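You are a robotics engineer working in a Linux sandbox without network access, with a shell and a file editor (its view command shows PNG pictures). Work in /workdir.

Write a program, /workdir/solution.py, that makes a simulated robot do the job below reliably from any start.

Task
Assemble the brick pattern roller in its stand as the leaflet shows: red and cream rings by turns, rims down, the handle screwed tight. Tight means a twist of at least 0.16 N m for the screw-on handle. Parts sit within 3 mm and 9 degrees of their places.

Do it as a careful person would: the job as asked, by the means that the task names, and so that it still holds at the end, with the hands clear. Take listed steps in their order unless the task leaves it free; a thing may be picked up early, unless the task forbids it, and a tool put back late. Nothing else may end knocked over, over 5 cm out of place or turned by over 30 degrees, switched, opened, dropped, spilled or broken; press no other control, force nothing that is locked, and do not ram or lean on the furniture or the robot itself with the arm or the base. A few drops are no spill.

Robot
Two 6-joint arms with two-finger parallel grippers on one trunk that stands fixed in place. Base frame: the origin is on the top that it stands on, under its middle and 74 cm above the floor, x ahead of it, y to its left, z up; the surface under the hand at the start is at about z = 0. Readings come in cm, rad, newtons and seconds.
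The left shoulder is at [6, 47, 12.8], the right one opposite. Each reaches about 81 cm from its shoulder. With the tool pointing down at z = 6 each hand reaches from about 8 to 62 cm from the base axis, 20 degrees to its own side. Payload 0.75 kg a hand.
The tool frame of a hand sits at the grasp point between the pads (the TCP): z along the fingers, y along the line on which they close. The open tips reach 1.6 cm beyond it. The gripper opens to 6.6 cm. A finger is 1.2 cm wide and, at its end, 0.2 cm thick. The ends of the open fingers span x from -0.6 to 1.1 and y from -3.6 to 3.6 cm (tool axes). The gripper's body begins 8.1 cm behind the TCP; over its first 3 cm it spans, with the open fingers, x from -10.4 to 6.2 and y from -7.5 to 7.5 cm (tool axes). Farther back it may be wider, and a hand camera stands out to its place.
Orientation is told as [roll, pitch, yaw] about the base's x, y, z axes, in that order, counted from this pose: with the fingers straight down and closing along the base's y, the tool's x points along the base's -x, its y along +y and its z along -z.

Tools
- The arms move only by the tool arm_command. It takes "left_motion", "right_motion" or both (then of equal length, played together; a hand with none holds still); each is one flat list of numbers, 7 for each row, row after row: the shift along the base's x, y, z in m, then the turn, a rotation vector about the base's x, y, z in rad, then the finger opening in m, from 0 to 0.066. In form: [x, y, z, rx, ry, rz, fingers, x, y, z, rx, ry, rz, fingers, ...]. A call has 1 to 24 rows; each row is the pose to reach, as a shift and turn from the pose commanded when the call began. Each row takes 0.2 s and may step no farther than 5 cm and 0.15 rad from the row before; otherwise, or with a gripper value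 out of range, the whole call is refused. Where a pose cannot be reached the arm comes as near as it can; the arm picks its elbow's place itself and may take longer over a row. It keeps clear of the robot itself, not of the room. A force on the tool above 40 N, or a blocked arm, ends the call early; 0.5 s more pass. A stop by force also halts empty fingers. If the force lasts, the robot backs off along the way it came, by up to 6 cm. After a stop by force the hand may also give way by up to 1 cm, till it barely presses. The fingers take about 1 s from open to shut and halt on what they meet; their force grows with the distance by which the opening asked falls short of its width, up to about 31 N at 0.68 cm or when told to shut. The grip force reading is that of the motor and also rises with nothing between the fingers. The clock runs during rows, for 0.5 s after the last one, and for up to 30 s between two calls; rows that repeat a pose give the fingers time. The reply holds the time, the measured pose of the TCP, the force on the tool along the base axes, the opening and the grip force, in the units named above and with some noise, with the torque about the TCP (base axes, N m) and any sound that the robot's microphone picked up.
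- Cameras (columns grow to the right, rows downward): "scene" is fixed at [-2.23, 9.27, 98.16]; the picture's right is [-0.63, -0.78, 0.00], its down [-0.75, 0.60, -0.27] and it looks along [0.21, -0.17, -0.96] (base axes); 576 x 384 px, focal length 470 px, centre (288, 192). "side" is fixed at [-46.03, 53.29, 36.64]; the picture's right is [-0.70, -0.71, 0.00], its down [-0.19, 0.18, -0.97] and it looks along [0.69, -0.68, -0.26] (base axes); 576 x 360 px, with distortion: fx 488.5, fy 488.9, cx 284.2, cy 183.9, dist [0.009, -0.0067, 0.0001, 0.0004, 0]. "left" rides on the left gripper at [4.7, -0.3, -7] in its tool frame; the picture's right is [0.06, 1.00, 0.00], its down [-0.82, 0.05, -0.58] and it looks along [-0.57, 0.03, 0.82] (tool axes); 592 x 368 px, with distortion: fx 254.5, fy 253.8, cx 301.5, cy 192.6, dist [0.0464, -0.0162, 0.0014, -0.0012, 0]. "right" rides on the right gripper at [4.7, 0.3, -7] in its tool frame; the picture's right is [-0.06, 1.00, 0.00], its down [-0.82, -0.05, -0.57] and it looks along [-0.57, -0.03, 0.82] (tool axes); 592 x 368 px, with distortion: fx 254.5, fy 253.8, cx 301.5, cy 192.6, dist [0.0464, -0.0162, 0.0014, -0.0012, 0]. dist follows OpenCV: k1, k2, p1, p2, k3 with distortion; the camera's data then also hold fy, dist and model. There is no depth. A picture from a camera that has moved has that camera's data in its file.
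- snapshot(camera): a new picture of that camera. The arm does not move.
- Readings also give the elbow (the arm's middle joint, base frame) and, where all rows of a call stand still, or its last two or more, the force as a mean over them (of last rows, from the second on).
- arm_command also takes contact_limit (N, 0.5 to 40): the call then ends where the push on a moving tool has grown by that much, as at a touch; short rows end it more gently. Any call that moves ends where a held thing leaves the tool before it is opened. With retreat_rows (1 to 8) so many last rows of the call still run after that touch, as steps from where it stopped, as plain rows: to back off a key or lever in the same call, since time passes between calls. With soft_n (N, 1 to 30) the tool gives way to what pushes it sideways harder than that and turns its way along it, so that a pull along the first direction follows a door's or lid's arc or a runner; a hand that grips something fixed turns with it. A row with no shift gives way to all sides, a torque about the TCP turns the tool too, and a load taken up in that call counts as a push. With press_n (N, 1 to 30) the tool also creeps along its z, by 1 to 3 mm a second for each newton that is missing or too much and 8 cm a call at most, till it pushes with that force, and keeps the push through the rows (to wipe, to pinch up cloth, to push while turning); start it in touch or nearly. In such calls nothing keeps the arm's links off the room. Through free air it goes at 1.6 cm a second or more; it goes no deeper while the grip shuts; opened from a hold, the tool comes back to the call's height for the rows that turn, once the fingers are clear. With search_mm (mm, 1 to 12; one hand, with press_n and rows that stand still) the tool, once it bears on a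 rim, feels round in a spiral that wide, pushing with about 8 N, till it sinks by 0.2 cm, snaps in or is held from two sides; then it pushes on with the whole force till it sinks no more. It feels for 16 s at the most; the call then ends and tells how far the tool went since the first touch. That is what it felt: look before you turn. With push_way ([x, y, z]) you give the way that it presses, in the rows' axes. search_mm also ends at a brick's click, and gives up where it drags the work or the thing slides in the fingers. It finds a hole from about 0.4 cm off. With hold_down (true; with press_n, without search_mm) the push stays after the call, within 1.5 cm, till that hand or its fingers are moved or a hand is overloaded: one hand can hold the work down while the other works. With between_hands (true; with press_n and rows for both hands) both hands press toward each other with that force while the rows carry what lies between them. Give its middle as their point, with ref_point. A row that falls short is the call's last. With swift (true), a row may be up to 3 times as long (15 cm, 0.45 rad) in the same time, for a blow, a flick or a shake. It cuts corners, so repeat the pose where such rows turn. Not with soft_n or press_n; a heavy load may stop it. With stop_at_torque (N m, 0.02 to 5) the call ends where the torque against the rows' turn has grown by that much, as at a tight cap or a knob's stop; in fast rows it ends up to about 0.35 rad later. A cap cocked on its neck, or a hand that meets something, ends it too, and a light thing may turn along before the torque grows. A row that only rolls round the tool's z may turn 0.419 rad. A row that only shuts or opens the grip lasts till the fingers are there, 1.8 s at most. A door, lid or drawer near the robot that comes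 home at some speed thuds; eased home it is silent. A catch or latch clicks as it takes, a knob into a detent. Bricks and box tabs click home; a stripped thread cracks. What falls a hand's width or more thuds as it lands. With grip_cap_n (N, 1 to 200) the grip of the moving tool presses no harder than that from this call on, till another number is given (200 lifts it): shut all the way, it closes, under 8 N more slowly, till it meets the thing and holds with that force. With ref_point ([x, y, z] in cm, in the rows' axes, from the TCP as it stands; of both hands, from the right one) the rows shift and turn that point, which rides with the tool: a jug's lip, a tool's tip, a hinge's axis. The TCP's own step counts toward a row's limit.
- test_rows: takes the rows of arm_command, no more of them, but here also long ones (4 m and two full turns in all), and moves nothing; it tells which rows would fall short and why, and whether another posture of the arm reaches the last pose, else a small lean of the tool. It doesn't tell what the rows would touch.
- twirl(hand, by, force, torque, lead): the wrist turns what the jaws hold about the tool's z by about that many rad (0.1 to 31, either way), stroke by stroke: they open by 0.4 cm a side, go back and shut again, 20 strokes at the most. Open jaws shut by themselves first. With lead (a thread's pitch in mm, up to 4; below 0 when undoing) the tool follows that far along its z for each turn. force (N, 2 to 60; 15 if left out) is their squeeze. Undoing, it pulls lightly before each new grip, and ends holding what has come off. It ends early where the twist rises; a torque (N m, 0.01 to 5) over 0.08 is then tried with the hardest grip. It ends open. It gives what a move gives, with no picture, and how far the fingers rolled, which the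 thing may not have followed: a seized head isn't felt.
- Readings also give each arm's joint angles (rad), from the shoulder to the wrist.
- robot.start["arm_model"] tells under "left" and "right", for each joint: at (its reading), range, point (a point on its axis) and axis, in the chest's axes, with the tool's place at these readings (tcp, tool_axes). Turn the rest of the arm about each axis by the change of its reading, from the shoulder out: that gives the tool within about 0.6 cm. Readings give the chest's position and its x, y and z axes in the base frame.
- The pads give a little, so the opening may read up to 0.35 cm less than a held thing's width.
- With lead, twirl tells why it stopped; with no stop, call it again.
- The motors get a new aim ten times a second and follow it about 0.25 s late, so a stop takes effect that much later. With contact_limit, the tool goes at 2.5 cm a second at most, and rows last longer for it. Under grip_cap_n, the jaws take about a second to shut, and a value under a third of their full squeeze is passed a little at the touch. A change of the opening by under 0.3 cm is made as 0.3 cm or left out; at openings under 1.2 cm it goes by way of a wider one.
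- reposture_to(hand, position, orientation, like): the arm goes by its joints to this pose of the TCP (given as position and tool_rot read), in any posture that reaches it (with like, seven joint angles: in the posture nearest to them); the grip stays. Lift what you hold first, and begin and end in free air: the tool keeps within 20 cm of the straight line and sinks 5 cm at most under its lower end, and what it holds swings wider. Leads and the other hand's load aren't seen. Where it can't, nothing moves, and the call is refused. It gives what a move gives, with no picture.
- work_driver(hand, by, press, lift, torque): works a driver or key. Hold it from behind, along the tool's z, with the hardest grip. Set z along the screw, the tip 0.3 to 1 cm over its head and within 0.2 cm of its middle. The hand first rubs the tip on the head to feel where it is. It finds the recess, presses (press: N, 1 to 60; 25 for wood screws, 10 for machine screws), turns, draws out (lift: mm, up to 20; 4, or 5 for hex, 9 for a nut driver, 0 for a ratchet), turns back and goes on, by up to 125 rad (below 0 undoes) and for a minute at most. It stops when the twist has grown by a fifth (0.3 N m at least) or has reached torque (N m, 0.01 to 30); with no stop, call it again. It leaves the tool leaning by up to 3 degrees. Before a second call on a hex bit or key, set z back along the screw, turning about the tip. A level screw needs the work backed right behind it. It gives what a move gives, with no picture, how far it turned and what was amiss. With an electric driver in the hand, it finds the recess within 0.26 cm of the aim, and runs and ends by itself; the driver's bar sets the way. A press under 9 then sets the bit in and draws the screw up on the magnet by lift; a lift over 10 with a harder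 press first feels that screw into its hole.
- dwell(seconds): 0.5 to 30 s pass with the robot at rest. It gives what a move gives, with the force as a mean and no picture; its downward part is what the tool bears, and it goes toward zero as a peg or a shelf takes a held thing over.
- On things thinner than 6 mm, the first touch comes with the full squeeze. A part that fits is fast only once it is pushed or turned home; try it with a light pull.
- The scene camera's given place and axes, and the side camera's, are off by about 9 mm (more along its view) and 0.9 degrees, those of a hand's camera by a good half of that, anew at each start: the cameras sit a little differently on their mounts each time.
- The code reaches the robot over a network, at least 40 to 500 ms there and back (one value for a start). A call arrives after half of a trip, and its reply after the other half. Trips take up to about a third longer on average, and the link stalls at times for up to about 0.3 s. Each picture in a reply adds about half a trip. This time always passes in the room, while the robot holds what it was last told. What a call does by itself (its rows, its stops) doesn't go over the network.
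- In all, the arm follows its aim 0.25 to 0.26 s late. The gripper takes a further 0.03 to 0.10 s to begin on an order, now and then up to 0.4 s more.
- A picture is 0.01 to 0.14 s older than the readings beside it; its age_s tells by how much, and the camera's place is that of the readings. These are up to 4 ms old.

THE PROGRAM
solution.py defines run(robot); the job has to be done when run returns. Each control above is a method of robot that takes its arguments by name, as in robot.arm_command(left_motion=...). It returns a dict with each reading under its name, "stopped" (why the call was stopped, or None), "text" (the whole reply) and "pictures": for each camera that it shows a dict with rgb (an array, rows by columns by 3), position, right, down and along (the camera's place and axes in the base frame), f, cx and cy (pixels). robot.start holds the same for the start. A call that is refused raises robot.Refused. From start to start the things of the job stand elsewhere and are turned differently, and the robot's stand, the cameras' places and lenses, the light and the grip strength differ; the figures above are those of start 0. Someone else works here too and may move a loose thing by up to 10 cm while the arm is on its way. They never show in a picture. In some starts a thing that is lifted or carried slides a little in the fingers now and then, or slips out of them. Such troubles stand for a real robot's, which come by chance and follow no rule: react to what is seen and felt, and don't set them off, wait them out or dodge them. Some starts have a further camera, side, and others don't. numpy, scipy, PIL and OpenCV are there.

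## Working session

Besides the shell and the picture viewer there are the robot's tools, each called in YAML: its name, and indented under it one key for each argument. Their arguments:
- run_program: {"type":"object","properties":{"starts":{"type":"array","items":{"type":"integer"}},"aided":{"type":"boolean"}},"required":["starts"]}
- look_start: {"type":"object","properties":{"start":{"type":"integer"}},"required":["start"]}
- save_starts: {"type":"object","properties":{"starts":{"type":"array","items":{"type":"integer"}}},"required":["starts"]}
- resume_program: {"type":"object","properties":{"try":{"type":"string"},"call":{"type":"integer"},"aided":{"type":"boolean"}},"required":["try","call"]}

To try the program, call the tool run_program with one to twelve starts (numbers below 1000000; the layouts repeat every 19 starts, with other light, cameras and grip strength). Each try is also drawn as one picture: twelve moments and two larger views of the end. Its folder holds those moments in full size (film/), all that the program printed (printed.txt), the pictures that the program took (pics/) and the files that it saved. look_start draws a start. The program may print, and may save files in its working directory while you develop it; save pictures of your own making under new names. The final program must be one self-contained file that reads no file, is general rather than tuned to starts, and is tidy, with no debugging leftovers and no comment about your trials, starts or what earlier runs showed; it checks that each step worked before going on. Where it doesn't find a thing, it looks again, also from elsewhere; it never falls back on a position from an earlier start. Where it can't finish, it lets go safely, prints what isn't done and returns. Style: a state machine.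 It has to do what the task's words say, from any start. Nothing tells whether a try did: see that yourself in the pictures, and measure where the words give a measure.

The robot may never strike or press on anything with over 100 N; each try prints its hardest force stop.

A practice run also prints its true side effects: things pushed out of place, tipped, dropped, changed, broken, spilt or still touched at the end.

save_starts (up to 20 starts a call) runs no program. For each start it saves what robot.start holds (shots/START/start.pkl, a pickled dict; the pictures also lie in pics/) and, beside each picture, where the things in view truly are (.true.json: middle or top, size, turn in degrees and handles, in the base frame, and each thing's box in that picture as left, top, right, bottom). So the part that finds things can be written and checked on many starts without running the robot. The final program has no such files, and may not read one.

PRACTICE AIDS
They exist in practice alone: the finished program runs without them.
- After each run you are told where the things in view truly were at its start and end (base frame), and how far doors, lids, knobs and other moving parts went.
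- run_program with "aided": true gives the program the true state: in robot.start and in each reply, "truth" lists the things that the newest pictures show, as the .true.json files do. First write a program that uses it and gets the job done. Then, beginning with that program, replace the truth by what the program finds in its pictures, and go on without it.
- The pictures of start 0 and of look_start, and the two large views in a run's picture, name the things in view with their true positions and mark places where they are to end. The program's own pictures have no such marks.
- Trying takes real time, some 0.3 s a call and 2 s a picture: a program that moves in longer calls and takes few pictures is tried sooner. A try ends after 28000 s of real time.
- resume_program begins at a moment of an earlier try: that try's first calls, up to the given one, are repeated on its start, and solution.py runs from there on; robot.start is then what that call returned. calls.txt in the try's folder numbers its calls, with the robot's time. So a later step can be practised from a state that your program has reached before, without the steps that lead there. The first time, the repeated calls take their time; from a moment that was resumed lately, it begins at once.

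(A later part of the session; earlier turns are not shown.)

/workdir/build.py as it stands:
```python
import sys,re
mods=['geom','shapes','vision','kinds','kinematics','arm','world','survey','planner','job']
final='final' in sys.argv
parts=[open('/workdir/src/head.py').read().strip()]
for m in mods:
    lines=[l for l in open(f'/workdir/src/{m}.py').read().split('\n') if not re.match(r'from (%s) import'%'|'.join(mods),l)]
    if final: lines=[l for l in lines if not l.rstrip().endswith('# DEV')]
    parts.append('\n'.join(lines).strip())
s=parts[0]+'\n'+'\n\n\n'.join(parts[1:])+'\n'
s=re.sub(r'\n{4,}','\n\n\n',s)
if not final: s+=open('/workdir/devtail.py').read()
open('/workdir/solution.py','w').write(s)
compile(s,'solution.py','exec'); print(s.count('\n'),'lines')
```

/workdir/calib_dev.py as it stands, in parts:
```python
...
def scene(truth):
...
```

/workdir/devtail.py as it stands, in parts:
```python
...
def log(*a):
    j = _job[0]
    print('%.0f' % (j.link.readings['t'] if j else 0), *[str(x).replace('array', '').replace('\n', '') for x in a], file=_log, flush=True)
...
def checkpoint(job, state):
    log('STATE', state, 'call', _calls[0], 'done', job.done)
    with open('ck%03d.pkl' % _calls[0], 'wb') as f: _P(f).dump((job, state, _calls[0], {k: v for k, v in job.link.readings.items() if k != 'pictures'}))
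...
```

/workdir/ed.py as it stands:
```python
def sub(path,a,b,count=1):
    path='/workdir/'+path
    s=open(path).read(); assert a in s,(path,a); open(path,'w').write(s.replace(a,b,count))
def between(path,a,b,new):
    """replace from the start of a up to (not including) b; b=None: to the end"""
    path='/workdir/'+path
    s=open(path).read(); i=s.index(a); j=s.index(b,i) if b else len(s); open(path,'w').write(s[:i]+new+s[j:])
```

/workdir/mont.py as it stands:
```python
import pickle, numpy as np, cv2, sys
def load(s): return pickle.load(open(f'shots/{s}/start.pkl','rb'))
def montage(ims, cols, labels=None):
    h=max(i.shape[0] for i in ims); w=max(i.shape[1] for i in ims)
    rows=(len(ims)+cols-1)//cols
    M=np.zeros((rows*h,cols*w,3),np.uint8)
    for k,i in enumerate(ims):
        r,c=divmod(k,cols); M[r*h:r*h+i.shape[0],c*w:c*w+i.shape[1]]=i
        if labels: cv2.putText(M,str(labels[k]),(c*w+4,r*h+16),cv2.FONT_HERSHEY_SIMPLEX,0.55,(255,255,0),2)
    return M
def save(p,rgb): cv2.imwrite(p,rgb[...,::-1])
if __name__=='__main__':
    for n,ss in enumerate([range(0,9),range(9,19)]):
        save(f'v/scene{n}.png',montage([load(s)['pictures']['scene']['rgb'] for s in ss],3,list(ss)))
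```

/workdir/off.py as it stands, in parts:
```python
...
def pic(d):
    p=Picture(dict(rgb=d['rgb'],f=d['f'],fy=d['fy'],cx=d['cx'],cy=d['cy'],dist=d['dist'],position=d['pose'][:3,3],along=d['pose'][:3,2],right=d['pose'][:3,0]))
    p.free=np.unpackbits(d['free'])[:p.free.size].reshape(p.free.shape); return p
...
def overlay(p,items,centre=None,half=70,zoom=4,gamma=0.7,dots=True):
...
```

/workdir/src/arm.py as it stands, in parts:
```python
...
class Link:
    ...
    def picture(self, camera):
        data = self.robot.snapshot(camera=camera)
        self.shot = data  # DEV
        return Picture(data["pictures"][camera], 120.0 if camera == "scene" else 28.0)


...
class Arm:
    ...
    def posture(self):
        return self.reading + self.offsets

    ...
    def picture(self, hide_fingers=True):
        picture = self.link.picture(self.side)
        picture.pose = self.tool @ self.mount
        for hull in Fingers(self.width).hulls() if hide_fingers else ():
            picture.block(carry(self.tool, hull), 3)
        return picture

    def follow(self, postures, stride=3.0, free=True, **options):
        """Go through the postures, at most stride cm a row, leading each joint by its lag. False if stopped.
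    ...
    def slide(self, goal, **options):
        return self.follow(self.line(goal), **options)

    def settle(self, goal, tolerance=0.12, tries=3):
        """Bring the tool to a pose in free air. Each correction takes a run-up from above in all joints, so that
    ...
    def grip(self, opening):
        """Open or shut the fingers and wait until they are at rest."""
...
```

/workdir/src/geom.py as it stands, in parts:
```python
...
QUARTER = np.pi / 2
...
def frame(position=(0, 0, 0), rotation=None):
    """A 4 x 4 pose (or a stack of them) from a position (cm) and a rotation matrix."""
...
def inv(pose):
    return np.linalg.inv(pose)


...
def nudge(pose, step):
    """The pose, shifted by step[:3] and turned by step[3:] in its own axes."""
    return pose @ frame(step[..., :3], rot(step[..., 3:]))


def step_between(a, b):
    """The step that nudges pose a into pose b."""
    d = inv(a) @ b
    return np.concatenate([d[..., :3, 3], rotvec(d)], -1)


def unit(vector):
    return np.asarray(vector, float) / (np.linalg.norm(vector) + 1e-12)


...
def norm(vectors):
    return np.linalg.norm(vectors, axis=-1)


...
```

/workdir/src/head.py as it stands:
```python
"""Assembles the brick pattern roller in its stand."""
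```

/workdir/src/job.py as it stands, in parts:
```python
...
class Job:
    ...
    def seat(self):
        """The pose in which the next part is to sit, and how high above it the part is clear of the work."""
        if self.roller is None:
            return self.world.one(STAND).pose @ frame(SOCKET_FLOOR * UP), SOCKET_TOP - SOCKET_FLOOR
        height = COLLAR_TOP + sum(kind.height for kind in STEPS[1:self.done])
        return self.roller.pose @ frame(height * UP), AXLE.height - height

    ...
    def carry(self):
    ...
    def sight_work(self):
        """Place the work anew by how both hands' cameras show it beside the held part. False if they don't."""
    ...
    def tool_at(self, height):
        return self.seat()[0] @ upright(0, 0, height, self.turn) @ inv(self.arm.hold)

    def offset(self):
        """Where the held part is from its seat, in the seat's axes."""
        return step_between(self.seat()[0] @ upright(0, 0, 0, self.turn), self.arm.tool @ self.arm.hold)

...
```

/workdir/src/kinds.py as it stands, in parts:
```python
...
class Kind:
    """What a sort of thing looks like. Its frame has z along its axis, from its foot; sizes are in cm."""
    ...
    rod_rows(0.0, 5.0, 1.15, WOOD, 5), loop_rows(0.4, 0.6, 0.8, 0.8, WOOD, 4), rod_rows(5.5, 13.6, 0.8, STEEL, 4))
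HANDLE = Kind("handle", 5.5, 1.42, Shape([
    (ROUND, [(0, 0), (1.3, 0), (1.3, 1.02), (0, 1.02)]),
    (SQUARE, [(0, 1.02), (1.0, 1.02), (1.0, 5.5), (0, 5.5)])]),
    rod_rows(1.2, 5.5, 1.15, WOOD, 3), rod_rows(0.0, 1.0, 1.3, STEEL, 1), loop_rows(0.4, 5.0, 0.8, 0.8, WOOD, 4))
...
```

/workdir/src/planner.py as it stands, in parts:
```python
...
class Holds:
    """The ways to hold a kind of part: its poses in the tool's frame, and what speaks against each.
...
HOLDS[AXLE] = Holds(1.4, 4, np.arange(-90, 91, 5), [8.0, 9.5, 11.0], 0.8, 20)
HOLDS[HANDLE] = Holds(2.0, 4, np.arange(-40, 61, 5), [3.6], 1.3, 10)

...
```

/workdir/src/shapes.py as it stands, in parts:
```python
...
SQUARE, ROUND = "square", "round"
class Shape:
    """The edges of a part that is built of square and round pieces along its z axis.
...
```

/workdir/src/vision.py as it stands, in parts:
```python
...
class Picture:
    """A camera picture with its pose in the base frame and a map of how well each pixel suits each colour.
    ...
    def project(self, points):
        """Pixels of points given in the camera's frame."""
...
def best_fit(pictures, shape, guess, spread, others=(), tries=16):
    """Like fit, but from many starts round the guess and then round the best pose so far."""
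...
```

View /workdir/v/m.png

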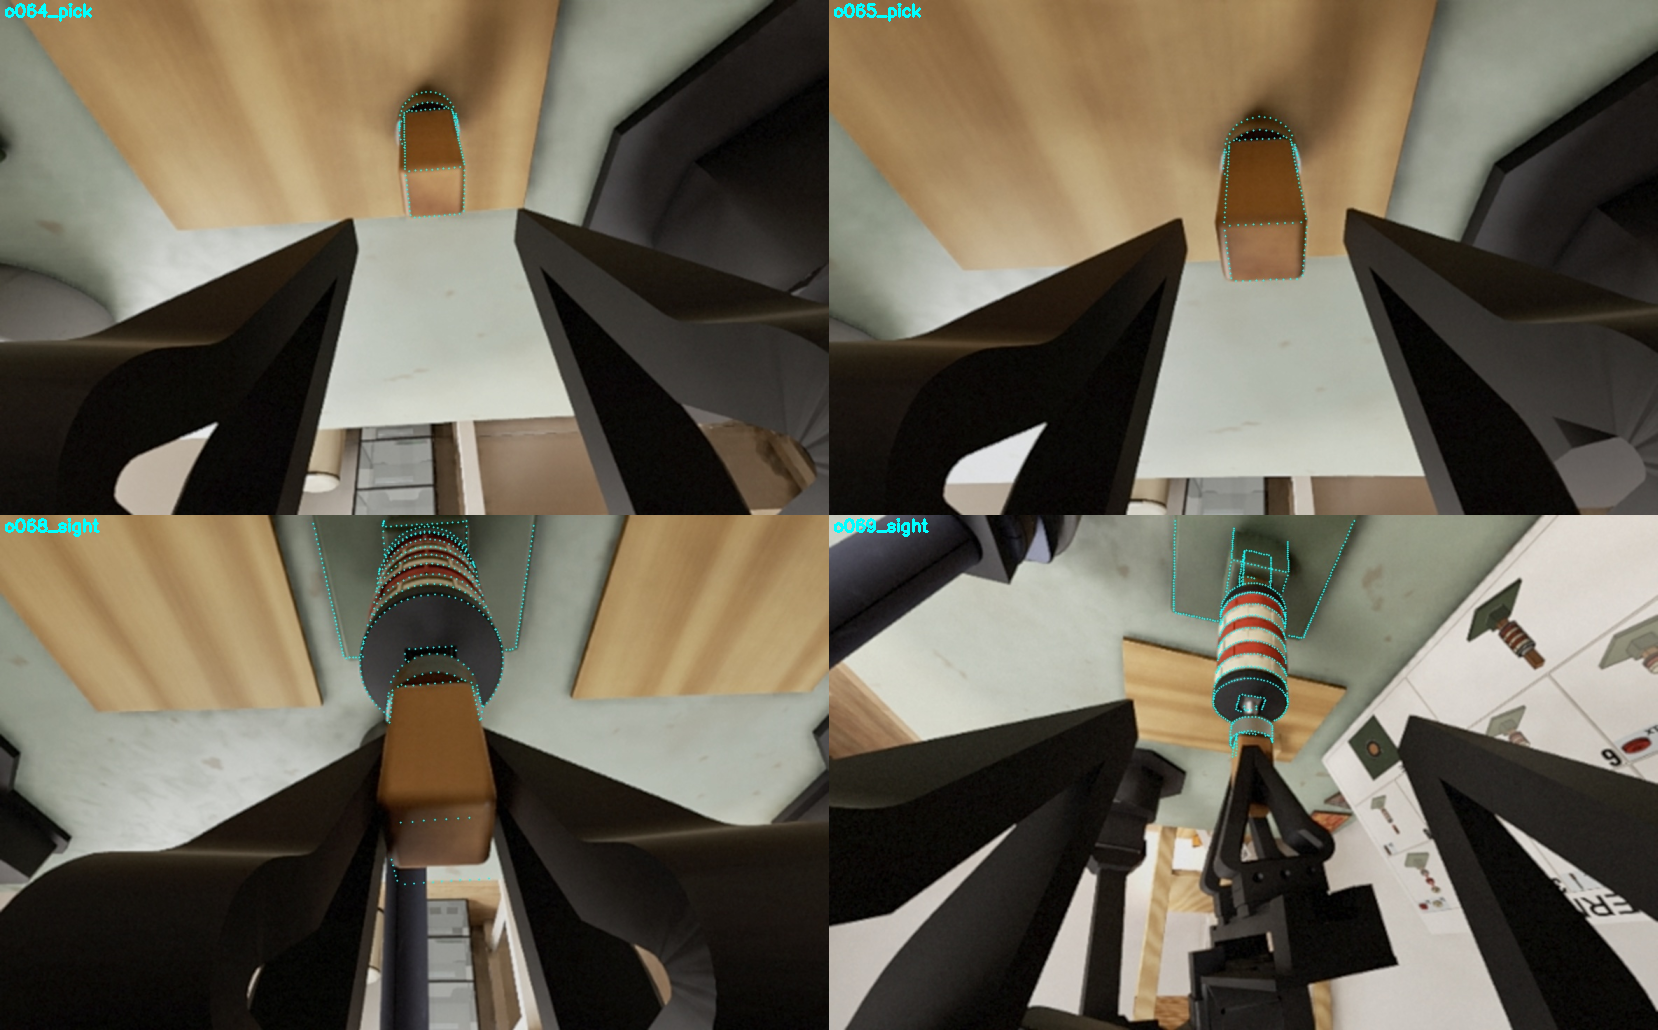

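```bash
cd /workdir; python - <<'E'
import json,glob
for s in (0,3,7):
  for f in sorted(glob.glob(f'shots/{s}/pics/*scene.true.json')):
    d=json.load(open(f))
    for x in d['things']:
        if 'handle' in x['name'] or 'axle' in x['name']: print(s,x)
E
ls runs/022_start0/pics | tail -12; cat ringdim.py | head -50
```

```text
0 {'name': 'roller axle', 'centre': [25.5, -27.5, 8.3], 'size': [3.0, 3.0, 14.6], 'yaw': -90.0, 'tilt': 0, 'foot_top_z': [1.0, 15.6], 'box': [334, 84, 351, 118]}
0 {'name': 'screw-on handle', 'centre': [11.5, -28.0, 3.6], 'size': [2.7, 2.7, 5.5], 'yaw': -90.0, 'tilt': 0, 'foot_top_z': [0.8, 6.3], 'box': [377, 146, 395, 166]}
0 {'name': 'axle parts board', 'centre': [19.5, -23.5, 1.9], 'size': [19.0, 26.0, 3.8], 'yaw': -90.0, 'tilt': 0, 'foot_top_z': [0.0, 3.8], 'box': [274, 83, 415, 217]}
3 {'name': 'roller axle', 'centre': [20.5, -22.5, 8.3], 'size': [3.0, 3.0, 14.6], 'yaw': -90.0, 'tilt': 0, 'foot_top_z': [1.0, 15.6], 'box': [385, 202, 403, 221]}
3 {'name': 'screw-on handle', 'centre': [6.5, -23.0, 3.6], 'size': [2.7, 2.7, 5.5], 'yaw': -90.0, 'tilt': 0, 'foot_top_z': [0.8, 6.3], 'box': [392, 261, 407, 274]}
3 {'name': 'axle parts board', 'centre': [14.5, -18.5, 1.9], 'size': [19.0, 26.0, 3.8], 'yaw': -90.0, 'tilt': 0, 'foot_top_z': [0.0, 3.8], 'box': [336, 195, 419, 293]}
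7 {'name': 'roller axle', 'centre': [37.1, -24.8, 8.1], 'size': [3.0, 3.0, 14.6], 'yaw': 13.0, 'tilt': 0, 'foot_top_z': [0.8, 15.4], 'box': [306, 36, 320, 84]}
7 {'name': 'screw-on handle', 'centre': [16.5, -23.0, 3.6], 'size': [2.7, 2.7, 5.5], 'yaw': -90.0, 'tilt': 0, 'foot_top_z': [0.8, 6.3], 'box': [366, 130, 383, 153]}
7 {'name': 'axle parts board', 'centre': [24.5, -18.5, 1.9], 'size': [19.0, 26.0, 3.8], 'yaw': -90.0, 'tilt': 0, 'foot_top_z': [0.0, 3.8], 'box': [257, 70, 405, 207]}
394_right.json
394_right.png
399_right.json
399_right.png
403_right.json
403_right.png
404_left.json
404_left.png
409_right.json
409_right.png
410_left.json
410_left.png
from calib_dev import *
import json
from scipy.optimize import least_squares
np.set_printoptions(precision=3,suppress=True,linewidth=170)
# hand-picked points (zoom 4 crops) : top circle, rim circle, chamfer corners, inner corners, bottom far edge
def px(pts,cx,cy,ox): return (np.array(pts,float)-[ox,0]+.5)/4-.5+[cx-72,cy-72]
data=[('059_left',px([(270,66),(160,112),(85,190),(420,97),(495,185),(527,290),(490,435),(380,522),(230,535),(110,472),(52,380)],302,120,0),px([(290,31),(170,58),(90,135),(420,62),(490,135)],302,120,0),px([(168,300),(329,219),(406,376),(251,433)],302,120,0),px([(188,303),(322,236),(385,363),(257,421)],302,120,0)),
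('066_left',px([(862,160),(760,178),(680,232),(970,182),(1055,245),(1090,340),(1050,430),(940,490),(790,490),(680,430),(640,340)],311,110,576),px([(862,79),(760,97),(680,152),(970,100),(1055,165)],311,110,576),px([(777,305),(951,305),(940,423),(787,424)],311,110,576),px([(791,311),(936,311),(928,405),(798,407)],311,110,576))]
pics=[]
for n,*_ in data:
    p=json.load(open(f'runs/004_start0/pics/{n}.json')); p['rgb']=cv2.imread(f'runs/004_start0/pics/{n}.png')[...,::-1].copy(); pics.append(Pic(p))
T0=[inv(pics[0].pose)@upright(26.3,12.9,.8,np.radians(-59)),inv(pics[1].pose)@upright(20.9,24.8,.8,np.radians(-85))]
a=np.linspace(0,2*np.pi,1500)
def res(x):
    R,c,h,dz,zr=x[12:]; out=[]
    for k,(n,top,rim,cc,ic) in enumerate(data):
        T=nudge(T0[k],x[6*k:6*k+6]); pr=lambda P:pics[k].project(carry(T,P))
        for pts,r,z in((top,2.25,1.1),(rim,R,0)):
            u=pr(np.column_stack([r*np.cos(a),r*np.sin(a),z+0*a])); t=np.gradient(u,axis=0); t/=np.linalg.norm(t,axis=1)[:,None]
            for q in pts:
                j=np.linalg.norm(u-q,axis=1).argmin(); out.append(t[j,0]*(q-u[j])[1]-t[j,1]*(q-u[j])[0])
        for pts,r,z in((cc,c,1.1),(ic,h,1.1-dz)):
            u=pr(np.array([[r,r,z],[r,-r,z],[-r,r,z],[-r,-r,z]]))
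            for q in pts: out+=list(q-u[np.linalg.norm(u-q,axis=1).argmin()])
    return np.array(out+[zr])
r=least_squares(res,np.r_[np.zeros(12),2.35,.85,.73,.1,0]); print(r.x,np.abs(r.fun).max(),r.fun.std())
```

```bash
cd /workdir; ls runs/022_start0/pics | tail -18 | grep png; python - <<'E'
import cv2,numpy as np
from mont import montage
def crop(n,cx,cy,h=70,z=5):
    im=cv2.imread(f'runs/022_start0/pics/{n}.png'); im=((im/255)**.7*255).astype(np.uint8)
    return cv2.resize(im[cy-h:cy+h,cx-h:cx+h],None,fx=z*70/h,fy=z*70/h,interpolation=cv2.INTER_CUBIC)
cv2.imwrite('v/m.png',montage([crop('394_right',308,140,70),crop('409_right',310,175,90),crop('410_left',302,150,35),crop('404_left',302,155,35)],2,['a','b','c','d']))
E
```

```text
378_left.png
388_left.png
391_right.png
394_right.png
399_right.png
403_right.png
404_left.png
409_right.png
410_left.png
```

View /workdir/v/m.png

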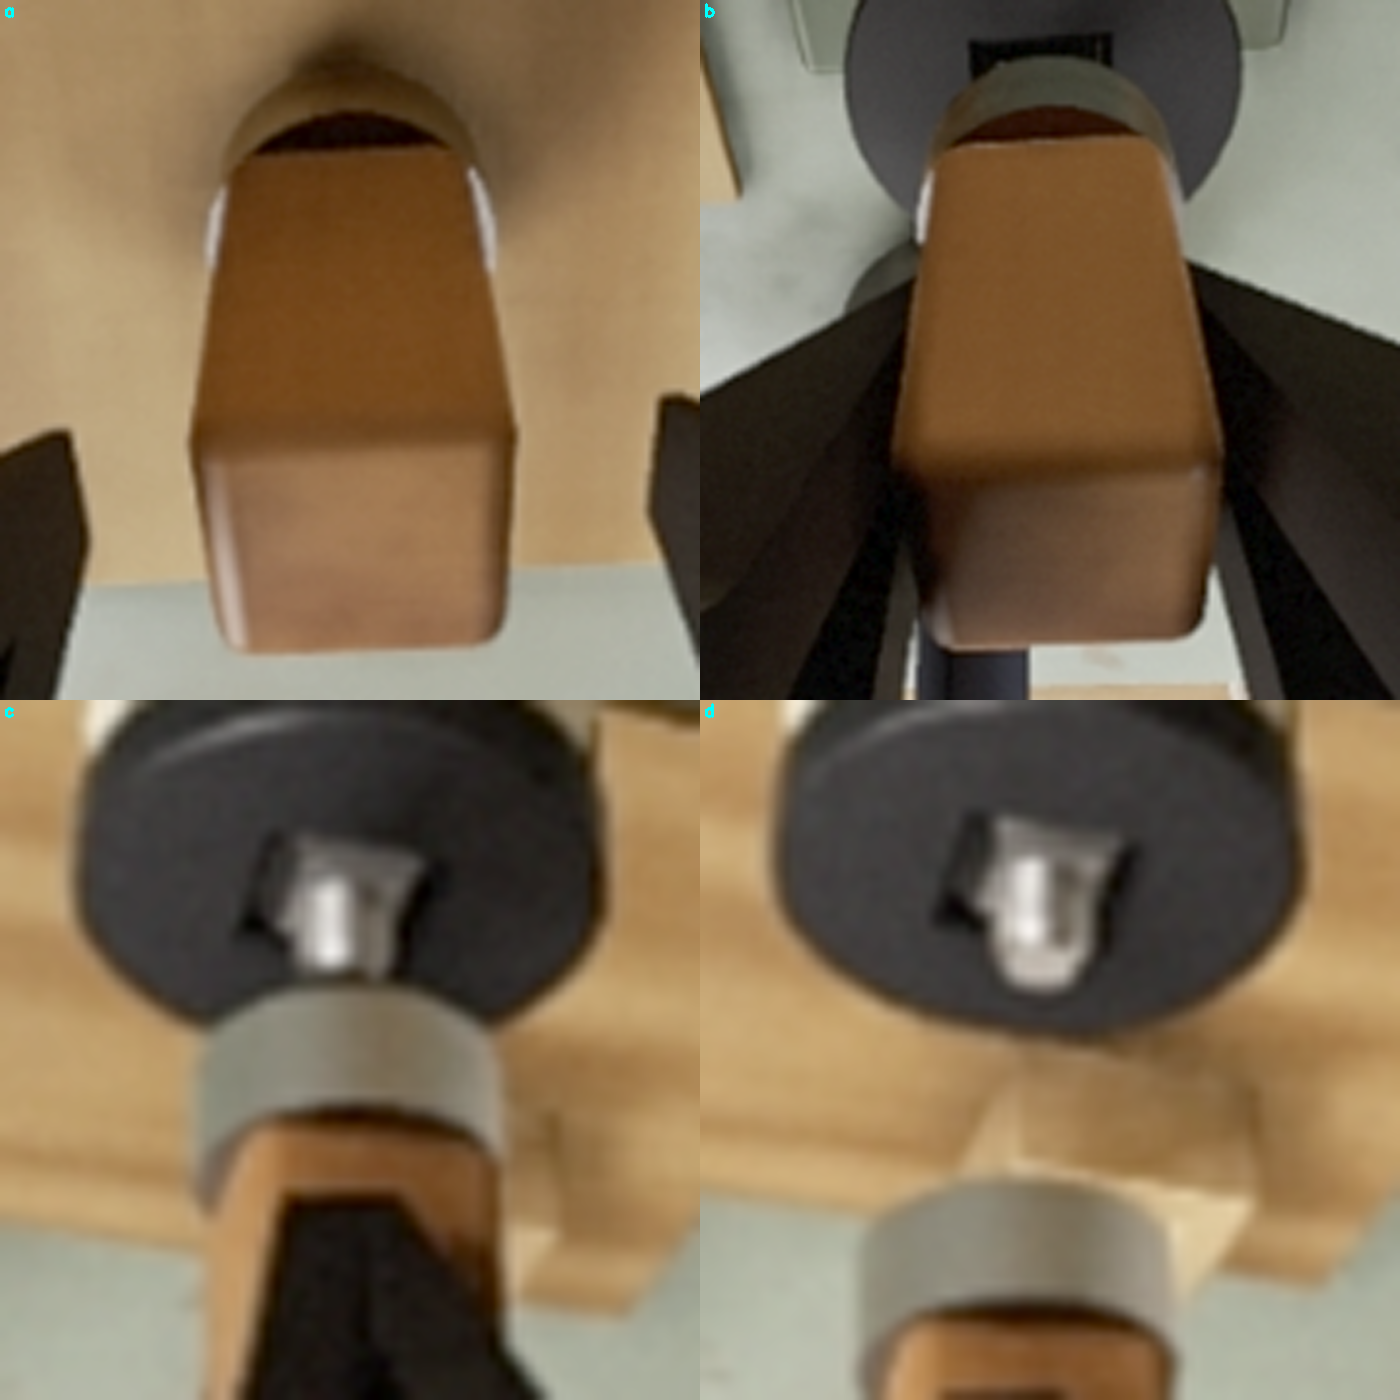

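```bash
cd /workdir; cat > hdim.py <<'E'
from off import *
from scipy.spatial import ConvexHull
def rd(n):
    j=json.load(open(f'runs/022_start0/pics/{n}.json')); j['rgb']=np.array(Image.open(f'runs/022_start0/pics/{n}.png'))[...,:3]; return Picture(j)
def px(pts,cx,cy,h,ox): return (np.array(pts,float)-[ox,0]+.5)/(350/h)-.5+[cx-h,cy-h]
A=lambda p:px(p,308,140,70,0); B=lambda p:px(p,310,175,90,700)
D=[('394_right',A([(350,68),(290,85),(245,120),(410,78),(455,115)]),A([(350,113),(290,128),(410,122),(207,235),(496,235)]),A([(260,154),(440,146)]),
    A([(228,195),(192,430),(470,180),(516,430),(195,480),(214,610),(513,480),(507,610),(260,651),(470,645),(228,645),(497,636)]),A([(250,447),(470,437)])),
   ('409_right',B([(1048,56),(990,70),(1110,68),(950,110),(1150,108)]),B([(1048,106),(990,120),(1100,113),(916,215),(1184,205)]),B([(970,143),(1130,136)]),
    B([(930,200),(895,440),(1176,190),(1221,440),(1218,500),(1206,600),(970,649),(1160,641),(1195,630)]),B([(960,478),(1170,469)]))]
P=[rd(d[0]) for d in D]
ck=pickle.load(open('runs/022_start0/s068.pkl','rb'))
Tb=inv(ck['pose'])@ck['items'][-1][1]
T0=[Tb@frame((0,0,-1.5)),Tb]
a=np.linspace(0,2*np.pi,1500); sph=np.random.default_rng(0).normal(size=(3000,3)); sph/=norm(sph)[:,None]
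eye=inv(Tb)[:3,3]; print(eye); 
def res(x):
    w,f,r,h,z1=x[12:]; out=[]
    for k,(n,bot,top,fb,sil,ft) in enumerate(D):
        T=nudge(T0[k],x[6*k:6*k+6]); pr=lambda Q:P[k].project(carry(T,Q))
        for pts,z in((bot,0),(top,h)):
            u=pr(np.column_stack([r*np.cos(a),r*np.sin(a),z+0*a])); t=np.gradient(u,axis=0); t/=norm(t)[:,None]
            for q in pts:
                j=norm(u-q).argmin(); out.append(t[j,0]*(q-u[j])[1]-t[j,1]*(q-u[j])[0])
        C=np.array([(i*(w-f),j*(w-f),z) for i in(1,-1) for j in (1,-1) for z in (z1+f,5.5-f)])
        H=ConvexHull(pr((C[:,None]+f*sph).reshape(-1,3))).equations
        out+=[(H[:,:2]@q+H[:,2]).max() for q in np.vstack([sil,fb])]
        s=np.sign(eye[0]); u=pr(np.array([(s*(w-.3*f),y,5.5-.3*f) for y in (-1,1)])); t=unit(u[1]-u[0])
        out+=[.4*(t[0]*(q-u[0])[1]-t[1]*(q-u[0])[0]) for q in ft]
    return np.array(out+[(z1-h)*3])
r=least_squares(res,np.r_[np.zeros(12),1.1,.2,1.3,1.0,1.0],diff_step=None,x_scale=.1); print(r.x,np.abs(r.fun).max(),r.fun.std())
E
python hdim.py
```

```text
[ 5.618 -0.08   9.284]
[-0.775 -0.003 -1.586 -0.026  0.011 -0.039 -0.378 -0.022 -0.525 -0.024  0.008 -0.044  1.144  0.308  1.398  1.025  0.974] 1.2431074678735181 0.4476628018742087
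```

```bash
cd /workdir; cat >> hdim.py <<'E'
f2=lambda x: np.r_[res(x),(x[12]-1.1)*100,(x[14]-1.35)*100]
r=least_squares(f2,r.x,x_scale=.1); print(r.x,np.abs(r.fun).max(),r.fun.std()); print(np.round(r.fun,1))
E
python hdim.py
```

```text
[ 5.618 -0.08   9.284]
[-0.775 -0.003 -1.586 -0.026  0.011 -0.039 -0.378 -0.022 -0.525 -0.024  0.008 -0.044  1.144  0.308  1.398  1.025  0.974] 1.2431074678735181 0.4476628018742087
[-0.614 -0.006 -1.304 -0.025  0.029 -0.04  -0.251 -0.024 -0.352 -0.023  0.028 -0.044  1.103  0.319  1.351  1.074  1.008] 1.3682934729210956 0.4737371311714605
[-0.2 -0.5 -0.2  0.2 -0.3  0.1 -0.1  0.4  0.7  0.3 -0.5  0.  -0.6  0.1  0.   0.2 -0.1  0.3 -0.7 -0.5  0.4  0.5  0.2  0.1 -0.7 -0.6  0.1  0.3  0.4 -0.9 -1.1 -0.1 -0.1 -0.1  0.9  0.2  0.1  0.5  1.4
  0.3 -0.2  0.   0.1 -0.9 -0.1 -0.1 -0.1 -0.9 -0.6 -0.2  0.3  0.1]
```

```bash
cd /workdir; python - <<'E'
from ed import *
sub('src/kinds.py','''HANDLE = Kind("handle", 5.5, 1.42, Shape([
    (ROUND, [(0, 0), (1.3, 0), (1.3, 1.02), (0, 1.02)]),
    (SQUARE, [(0, 1.02), (1.0, 1.02), (1.0, 5.5), (0, 5.5)])]),''','''HANDLE = Kind("handle", 5.5, 1.45, Shape([
    (ROUND, [(0, 0), (1.35, 0), (1.35, 1.05), (0, 1.05)]),
    (SQUARE, [(0, 1.05), (1.06, 1.05), (1.06, 5.38), (0, 5.38)])]),''')
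sub('src/planner.py','Holds(2.0, 4,','Holds(2.2, 4,')
E
cat > t9.py <<'E'
from off import *
out=[]
for n in (66,67,68,69):
    d=pickle.load(open(f'runs/022_start0/s{n:03d}.pkl','rb')); p=pic(d); pose=d['items'][-1][1]
    work=(Shape(d['items'][1][0]),d['items'][1][1])
    new,s,_=best_fit([p],HANDLE.shape,pose,np.array((0.3,0.3,0.3,.05,.05,.05)),[work],12)
    print(n,round(s,2),step_between(pose,new),step_between(work[1]@frame((0,0,14.6)),new))
    out.append(overlay(p,[(HANDLE.shape,new,[work])],carry(new,[(0,0,2.5)])[0],half=90 if n%2==0 else 45,zoom=3 if n%2==0 else 6)[...,::-1].copy())
cv2.imwrite('v/m.png',montage(out,4,list('abcd')))
E
OMP_NUM_THREADS=1 python t9.py
```

```text
66 0.69 [ 0.066 -0.053  0.212  0.006 -0.006  0.002] [-0.138 -0.06   3.116 -0.022 -0.015  0.059]
67 0.74 [ 0.018 -0.112 -0.033 -0.004  0.015  0.009] [-0.087 -0.038  3.225 -0.021  0.023  0.043]
68 0.67 [-0.261 -0.019 -0.479 -0.019 -0.02  -0.019] [ 0.063 -0.031  0.9   -0.01   0.003  0.018]
69 0.71 [ 0.018 -0.026 -0.008  0.015  0.011  0.017] [0.122 0.186 1.328 0.029 0.011 0.054]
```

View /workdir/v/m.png

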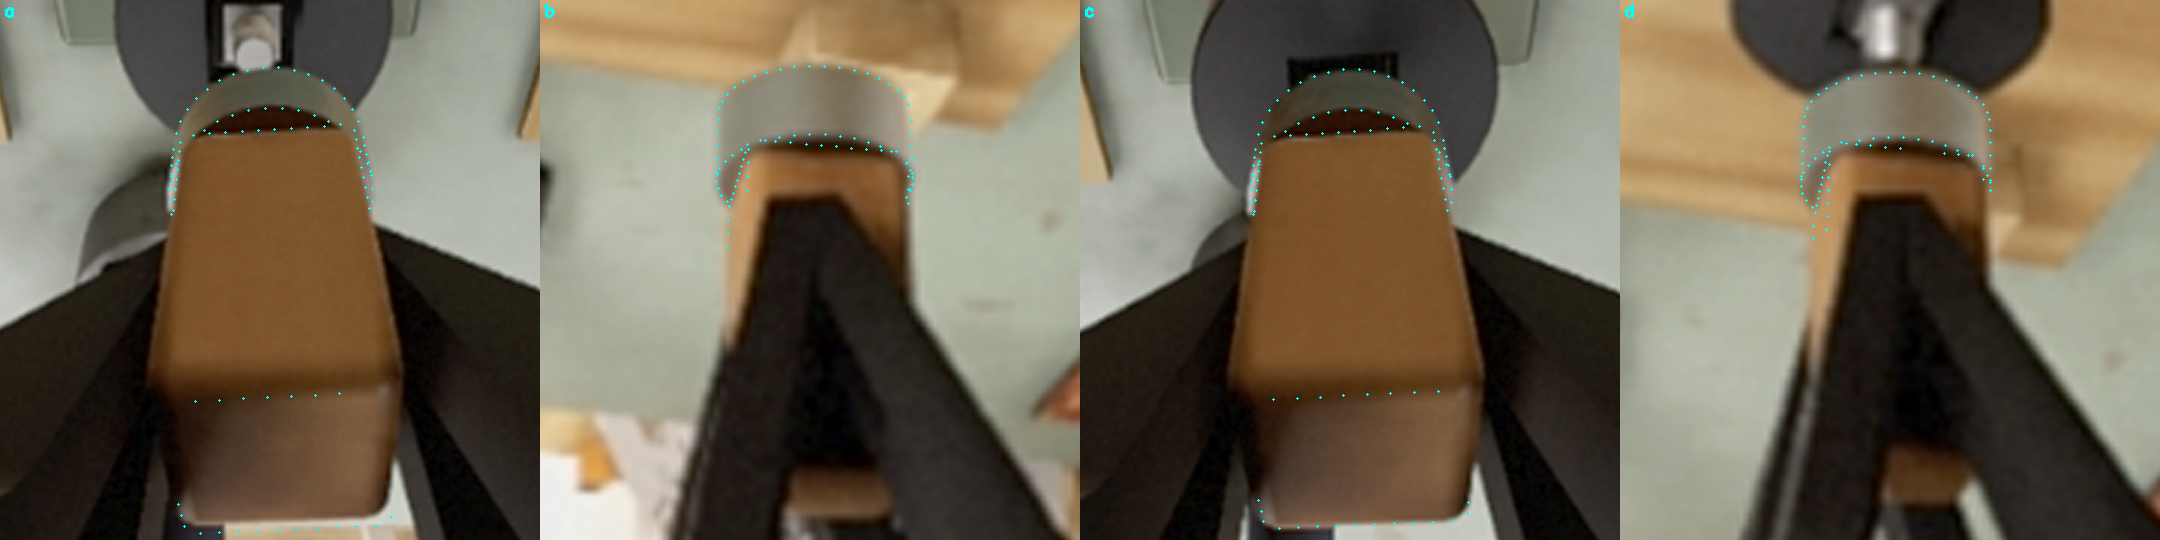

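```bash
cd /workdir; python build.py; echo "022_start0/ck371.pkl none" > resume.txt; cat > patch.py <<'E'
arm=job.arm; job.part.shape=HANDLE.shape
def tr(tag):
    R=job.link.readings
    T=R.get('truth') or []
    log(tag,'off',job.offset(),'F',R[arm.side+'_wrist_force'],'M',R[arm.side+'_moment'],'tw %.3f'%arm.twist,'w',arm.width,[(x['name'][-6:],x['centre'],x['yaw'],x['tilt']) for x in T if any(k in x['name'] for k in('handle','roller'))])
globals().update(arm=arm,job=job,tr=tr)
clear=job.seat()[1]; log('clear',clear,'lean',np.degrees(np.arccos(-arm.hold[2,2])),arm.hold[:3,3],arm.posture,job.turn)
job.sight_work(); arm.settle(job.tool_at(clear+0.6),0.1); tr('above')
for h in (0.3,0,-0.3,-0.6,-0.9,-1.2):
    arm.slide(job.tool_at(clear+h),free=False); job.link.picture('left'); job.link.readings['truth']=job.link.shot.get('truth'); tr('h %.1f'%h)
checkpoint(job,'screw')
for k in range(6):
    job.turn-=np.radians(15)
    arm.slide(job.tool_at(clear-1.2),free=False); job.link.picture('left'); job.link.readings['truth']=job.link.shot.get('truth'); tr('turn %d'%k)
checkpoint(job,'screw')
E
```

```text
1468 lines
```

resume_program:
  try: "022_start0"
  call: 371
  aided: true

```text
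start 0: the program ran to its end; ended at 687 s after 27 calls; force stops 0; side effects: rol handle is still touched; picture: runs/023_start0/film.png
truly, at the start (base frame, cm): roller stand middle [17.3, -2.1, 2.5], turned -89.0 degrees; roller axle middle [25.5, -27.5, 8.3], turned -90.0 degrees; end disc middle [11.5, -19.0, 1.3], turned -90.0 degrees; red pattern ring middle [11.0, 21.0, 1.4], turned -90.0 degrees; cream pattern ring middle [17.7, 12.0, 1.4], turned 1.0 degrees; red pattern ring middle [8.7, 13.3, 1.4], turned 76.0 degrees; cream pattern ring middle [28.0, 21.0, 1.4], turned -90.0 degrees; red pattern ring middle [20.9, 24.8, 1.4], turned -85.0 degrees; cream pattern ring middle [26.3, 12.9, 1.4], turned -59.0 degrees; end disc middle [25.5, -19.0, 1.3], turned -90.0 degrees; screw-on handle middle [11.5, -28.0, 3.6], turned -90.0 degrees; roller leaflet middle [46.6, -9.7, 13.3], turned -89.0 degrees; ring parts board middle [19.5, 16.5, 0.4], turned -90.0 degrees; axle parts board middle [19.5, -23.5, 1.9], turned -90.0 degrees; grey trial tile middle [51.0, -41.5, 0.4], turned -99.0 degrees
truly, at the end (base frame, cm): roller stand middle [17.3, -2.1, 2.5], turned -89.0 degrees; roller axle middle [17.3, -2.1, 9.1], turned 1.0 degrees; end disc middle [17.3, -2.1, 7.7], turned -89.0 degrees; red pattern ring middle [17.2, -2.0, 13.0], turned -89.0 degrees; cream pattern ring middle [17.2, -2.0, 11.9], turned 1.0 degrees; red pattern ring middle [17.2, -2.1, 10.8], turned 91.0 degrees; cream pattern ring middle [17.2, -2.1, 9.7], turned -89.0 degrees; red pattern ring middle [17.2, -2.1, 8.6], turned -89.0 degrees; cream pattern ring middle [17.2, -2.0, 14.1], turned 1.0 degrees; end disc middle [17.2, -2.0, 15.1], turned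 -89.0 degrees; screw-on handle middle [17.2, -2.0, 19.0], turned -174.0 degrees; ring parts board middle [19.5, 16.5, 0.4], turned -90.0 degrees; axle parts board middle [19.5, -23.5, 1.9], turned -90.0 degrees; roller leaflet middle [46.6, -9.7, 13.3], turned -89.0 degrees
```

```bash
cd /workdir; grep -v "miss\|settle" runs/023_start0/log.txt | cut -c1-420
```

```text
658 clear 0.6999999999999993 lean 10.649604913267181 [1.157 0.076 3.661] [ 1.276  0.398  1.105  0.16   1.685 -1.841] -3.0833853174420315e-19
658 in hand 0.71 [-0.028 -0.003  0.033 -0.017 -0.017  0.032] width 2.08
658   sight 0.70 0.68 [ 0.11   0.     0.79  -0.017  0.013  0.028] [0.124 0.033 0.213 0.008 0.009 0.027] moved [-0.101  0.084  0.26   0.002  0.008  0.028]
658   pic 1 sight
658   sight 0.70 0.72 [ 0.094  0.041  0.821 -0.013 -0.013  0.035] [0.089 0.44  0.341 0.02  0.019 0.037] moved [-0.293  0.048  0.339  0.006  0.018  0.066]
658   pic 2 sight
658 fused [ 0.098 -0.003  0.778 -0.016  0.009  0.03 ]
658   truth handle [17.4 -2.1 19.7] err [-0.62  0.07 -0.24] yaw -90.0 err 1.6 tilt 2.3/2
658   truth axle [17.3 -2.1  9.1] err [-0.15  0.06 -0.46] yaw 1.0 err -1.2 tilt 2.6/0
662 above off [-0.     0.028  1.361 -0.002 -0.001  0.006] F [5.4, 18.5, 3.8] M [-0.23, 0.14, 0.05] tw -0.011 w 2.08 [(' stand', [17.3, -2.1, 2.5], -89.0, 0), ('r axle', [17.3, -2.1, 9.1], 1.0, 0), ('handle', [17.3, -2.1, 19.5], -92.0, 2), ('eaflet', [46.6, -9.7, 13.3], -89.0, 0)]
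663 h 0.3 off [-0.02   0.033  0.964  0.001 -0.002 -0.004] F [5.9, 18.4, 4.8] M [-0.26, 0.07, 0.05] tw -0.010 w 2.08 [(' stand', [17.3, -2.1, 2.5], -89.0, 0), ('r axle', [17.3, -2.1, 9.1], 1.0, 0), ('handle', [17.3, -2.2, 19.2], -92.0, 1), ('eaflet', [46.6, -9.7, 13.3], -89.0, 0)]
665 h 0.0 off [ 0.055 -0.087  0.802  0.004 -0.003 -0.005] F [5.4, 16.5, 5.6] M [-0.44, 0.07, -0.06] tw 0.124 w 2.08 [(' stand', [17.3, -2.1, 2.5], -89.0, 0), ('r axle', [17.3, -2.2, 9.1], 1.0, 0), ('handle', [17.3, -2.3, 19.0], -92.0, 1), ('eaflet', [46.6, -9.7, 13.3], -89.0, 0)]
667 h -0.3 off [ 0.014  0.026  0.781  0.009 -0.002 -0.004] F [1.3, 0.7, 12.7] M [-0.66, -0.12, 0.0] tw 0.087 w 2.08 [(' stand', [17.3, -2.1, 2.5], -89.0, 0), ('r axle', [17.3, -2.1, 9.1], 1.0, 0), ('handle', [17.3, -2.1, 19.0], -92.0, 0), ('eaflet', [46.6, -9.7, 13.3], -89.0, 0)]
669 h -0.6 off [-0.015  0.106  0.746  0.015 -0.001 -0.004] F [2.1, 1.8, 16.2] M [-0.46, -0.11, -0.02] tw 0.078 w 2.11 [(' stand', [17.3, -2.1, 2.5], -89.0, 0), ('r axle', [17.3, -2.1, 9.1], 1.0, 0), ('handle', [17.3, -2.1, 19.0], -92.0, 0), ('eaflet', [46.6, -9.7, 13.3], -89.0, 0)]
671 h -0.9 off [ 0.007  0.169  0.808  0.02  -0.003 -0.005] F [2.2, 3.4, 21.9] M [-0.67, 0.22, 0.08] tw 0.028 w 2.11 [(' stand', [17.3, -2.1, 2.5], -89.0, 0), ('r axle', [17.3, -2.1, 9.1], 1.0, 0), ('handle', [17.3, -2.1, 19.0], -92.0, 0), ('eaflet', [46.6, -9.7, 13.3], -89.0, 0)]
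672 h -1.2 off [ 0.009  0.19   0.721  0.023 -0.004 -0.006] F [1.8, 3.7, 25.1] M [-0.72, 0.17, 0.05] tw 0.062 w 2.11 [(' stand', [17.3, -2.1, 2.5], -89.0, 0), ('r axle', [17.3, -2.1, 9.1], 1.0, 0), ('handle', [17.3, -2.0, 19.0], -92.0, 0), ('eaflet', [46.6, -9.7, 13.3], -89.0, 0)]
672 STATE screw call 386 done 9
675 turn 0 off [-0.021  0.03   0.821  0.026 -0.001 -0.002] F [4.3, 10.4, 13.0] M [-0.59, 0.16, 0.13] tw -0.037 w 2.11 [(' stand', [17.3, -2.1, 2.5], -89.0, 0), ('r axle', [17.3, -2.2, 9.1], 1.0, 0), ('handle', [17.3, -2.3, 19.0], -107.0, 1), ('eaflet', [46.6, -9.7, 13.3], -89.0, 0)]
677 turn 1 off [ 0.01  -0.02   0.716  0.021  0.008 -0.002] F [2.9, 10.0, 13.7] M [-0.77, 0.08, 0.09] tw 0.003 w 2.11 [(' stand', [17.3, -2.1, 2.5], -89.0, 0), ('r axle', [17.3, -2.2, 9.1], 1.0, 1), ('handle', [17.3, -2.3, 19.0], -122.0, 1), ('eaflet', [46.6, -9.7, 13.3], -89.0, 0)]
679 turn 2 off [-0.032 -0.005  0.806  0.018  0.02  -0.013] F [2.8, 6.9, 12.6] M [-0.72, 0.35, 0.05] tw 0.073 w 2.13 [(' stand', [17.3, -2.1, 2.5], -89.0, 0), ('r axle', [17.3, -2.2, 9.1], 1.0, 1), ('handle', [17.2, -2.3, 19.0], -138.0, 1), ('eaflet', [46.6, -9.7, 13.3], -89.0, 0)]
682 turn 3 off [-0.091 -0.043  0.79   0.016  0.029 -0.009] F [3.1, 9.2, 12.6] M [-0.62, 0.44, 0.09] tw 0.033 w 2.13 [(' stand', [17.3, -2.1, 2.5], -89.0, 0), ('r axle', [17.3, -2.2, 9.1], 0.0, 1), ('handle', [17.1, -2.4, 19.0], -153.0, 1), ('eaflet', [46.6, -9.7, 13.3], -89.0, 0)]
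684 turn 4 off [-0.394  0.033  0.742  0.007  0.029 -0.006] F [-0.6, -1.6, 18.2] M [-0.58, 0.5, 0.04] tw 0.072 w 2.13 [(' stand', [17.3, -2.1, 2.5], -89.0, 0), ('r axle', [17.3, -2.1, 9.1], 1.0, 1), ('handle', [17.1, -2.0, 19.0], -168.0, 1), ('eaflet', [46.6, -9.7, 13.3], -89.0, 0)]
686   TEXT arm_command right hand out of reach, approached as far as the arm can: row 2 (row 2: the arm would meet the robot's body; short by 0.3 cm and 0.07 rad)
686 turn 5 off [-0.475 -0.052  0.733  0.001  0.033  0.142] F [1.2, 6.8, 15.7] M [-0.56, 0.46, -0.01] tw 0.101 w 2.13 [(' stand', [17.3, -2.1, 2.5], -89.0, 0), ('r axle', [17.3, -2.1, 9.1], 1.0, 1), ('handle', [17.2, -2.0, 19.0], -174.0, 1), ('eaflet', [46.6, -9.7, 13.3], -89.0, 0)]
686 STATE screw call 398 done 9
686 real time 283 cpu 2
```

```bash
cd /workdir; echo "023_start0/ck398.pkl none" > resume.txt; cat > patch.py <<'E'
arm=job.arm
def tr(tag,shot=True):
    R=job.link.readings
    if shot: job.link.picture('left')
    T=job.link.shot.get('truth') or []
    log(tag,'off',job.offset(),'F',R[arm.side+'_wrist_force'],'tw %.3f'%arm.twist,'lag %.0f'%(1000*(arm.reading-arm.aim)[5]),'w',arm.width,[(x['centre'],x['yaw'],x['tilt']) for x in T if any(k in x['name'] for k in('handle','roller stand','roller axle'))])
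def arc(t0,t1,h):
    q=[arm.posture]
    for t in np.linspace(t0,t1,int(abs(t1-t0)/.1)+2)[1:]:
        job.turn=t; q.append(arm.chain.posture(job.tool_at(h),q[-1]))
    return q[1:]
globals().update(arm=arm,job=job,tr=tr,arc=arc)
job.turn+=job.offset()[5]
h=0.75
arm.slide(job.tool_at(h),free=False)
for k in range(8):
    arm.grip(4.0); tr('open',k<2)
    arm.follow(arc(job.turn,job.turn+QUARTER,h)); tr('back',k<2)
    arm.grip(0); tr('grip',k<2)
    ok=arm.follow(arc(job.turn,np.radians(-65),h-0.3),free=False,stop_at_torque=0.2); tr('turn %d %s'%(k,ok))
    if not ok: break
checkpoint(job,'screw')
E
```

```text
(no output)
```

resume_program:
  try: "023_start0"
  call: 27
  aided: true

```text
start 0: the program ran to its end; ended at 107 s after 26 calls; force stops 0; side effects: none; picture: runs/024_start0/film.png
truly, at the start (base frame, cm): roller stand middle [17.3, -2.1, 2.5], turned -89.0 degrees; roller axle middle [25.5, -27.5, 8.3], turned -90.0 degrees; end disc middle [11.5, -19.0, 1.3], turned -90.0 degrees; red pattern ring middle [11.0, 21.0, 1.4], turned -90.0 degrees; cream pattern ring middle [17.7, 12.0, 1.4], turned 1.0 degrees; red pattern ring middle [8.7, 13.3, 1.4], turned 76.0 degrees; cream pattern ring middle [28.0, 21.0, 1.4], turned -90.0 degrees; red pattern ring middle [20.9, 24.8, 1.4], turned -85.0 degrees; cream pattern ring middle [26.3, 12.9, 1.4], turned -59.0 degrees; end disc middle [25.5, -19.0, 1.3], turned -90.0 degrees; screw-on handle middle [11.5, -28.0, 3.6], turned -90.0 degrees; roller leaflet middle [46.6, -9.7, 13.3], turned -89.0 degrees; ring parts board middle [19.5, 16.5, 0.4], turned -90.0 degrees; axle parts board middle [19.5, -23.5, 1.9], turned -90.0 degrees; grey trial tile middle [51.0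, -41.5, 0.4], turned -99.0 degrees
truly, at the end (base frame, cm): roller stand middle [17.3, -2.1, 2.5], turned -89.0 degrees; roller axle middle [25.5, -27.5, 8.3], turned -90.0 degrees; end disc middle [11.5, -19.0, 1.3], turned -90.0 degrees; red pattern ring middle [11.0, 21.0, 1.4], turned -90.0 degrees; cream pattern ring middle [17.7, 12.0, 1.4], turned 1.0 degrees; red pattern ring middle [8.7, 13.3, 1.4], turned 76.0 degrees; cream pattern ring middle [28.0, 21.0, 1.4], turned -90.0 degrees; red pattern ring middle [20.9, 24.8, 1.4], turned -85.0 degrees; cream pattern ring middle [26.3, 12.9, 1.4], turned -59.0 degrees; end disc middle [25.5, -19.0, 1.3], turned -90.0 degrees; screw-on handle middle [11.5, -28.0, 3.6], turned -90.0 degrees; axle parts board middle [19.5, -23.5, 1.9], turned -90.0 degrees; sealed plaster tub middle [48.5, 56.5, 6.4], turned -75.0 degrees; roller leaflet middle [46.6, -9.7, 13.3], turned -89.0 degrees; ring parts board middle [19.5, 16.5, 0.4], turned -90.0 degrees; grey trial tile middle [51.0, -41.5, 0.4], turned -99.0 degrees
CRASH  _call(self, control, **k)
  File "solution.py", line 560, in call
    self.readings = getattr(self.robot, control)(**arguments)
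                    ~~~~~~~~~~~~~~~~~~~~~~~~~~~~^^^^^^^^^^^^^
  File "solution.py", line 1437, in f
    return v(**a)
           ~~~~~~~~~~~~^^
Refused: row 16 steps farther than a row can; nothing moved
```

```bash
cd /workdir; tail -2 runs/023_start0/calls.txt; head -3 runs/023_start0/calls.txt
```

```text
397 685.9 s arm_command
398 686.3 s snapshot
1 1.4 s arm_command
2 3.7 s reposture_to
3 4.1 s test_rows
```

resume_program:
  try: "023_start0"
  call: 398
  aided: true

```text
start 0: the program ran to its end; ended at 820 s after 55 calls; force stops 0; side effects: rol handle is still touched; picture: runs/025_start0/film.png
truly, at the start (base frame, cm): roller stand middle [17.3, -2.1, 2.5], turned -89.0 degrees; roller axle middle [25.5, -27.5, 8.3], turned -90.0 degrees; end disc middle [11.5, -19.0, 1.3], turned -90.0 degrees; red pattern ring middle [11.0, 21.0, 1.4], turned -90.0 degrees; cream pattern ring middle [17.7, 12.0, 1.4], turned 1.0 degrees; red pattern ring middle [8.7, 13.3, 1.4], turned 76.0 degrees; cream pattern ring middle [28.0, 21.0, 1.4], turned -90.0 degrees; red pattern ring middle [20.9, 24.8, 1.4], turned -85.0 degrees; cream pattern ring middle [26.3, 12.9, 1.4], turned -59.0 degrees; end disc middle [25.5, -19.0, 1.3], turned -90.0 degrees; screw-on handle middle [11.5, -28.0, 3.6], turned -90.0 degrees; roller leaflet middle [46.6, -9.7, 13.3], turned -89.0 degrees; ring parts board middle [19.5, 16.5, 0.4], turned -90.0 degrees; axle parts board middle [19.5, -23.5, 1.9], turned -90.0 degrees; grey trial tile middle [51.0, -41.5, 0.4], turned -99.0 degrees
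truly, at the end (base frame, cm): roller stand middle [17.3, -2.2, 2.5], turned -89.0 degrees; roller axle middle [17.2, -2.3, 9.2], turned 1.0 degrees; end disc middle [17.3, -2.2, 7.7], turned -88.0 degrees; red pattern ring middle [17.2, -2.4, 13.0], turned -88.0 degrees; cream pattern ring middle [17.2, -2.4, 11.9], turned 2.0 degrees; red pattern ring middle [17.2, -2.3, 10.8], turned 92.0 degrees; cream pattern ring middle [17.2, -2.3, 9.8], turned -88.0 degrees; red pattern ring middle [17.3, -2.3, 8.7], turned -88.0 degrees; cream pattern ring middle [17.2, -2.4, 14.1], turned 2.0 degrees; end disc middle [17.1, -2.4, 15.1], turned -88.0 degrees; screw-on handle middle [17.1, -2.5, 18.8], turned -148.0 degrees; ring parts board middle [19.5, 16.5, 0.4], turned -90.0 degrees; axle parts board middle [19.5, -23.5, 1.9], turned -90.0 degrees; roller leaflet middle [46.6, -9.7, 13.3], turned -89.0 degrees
```

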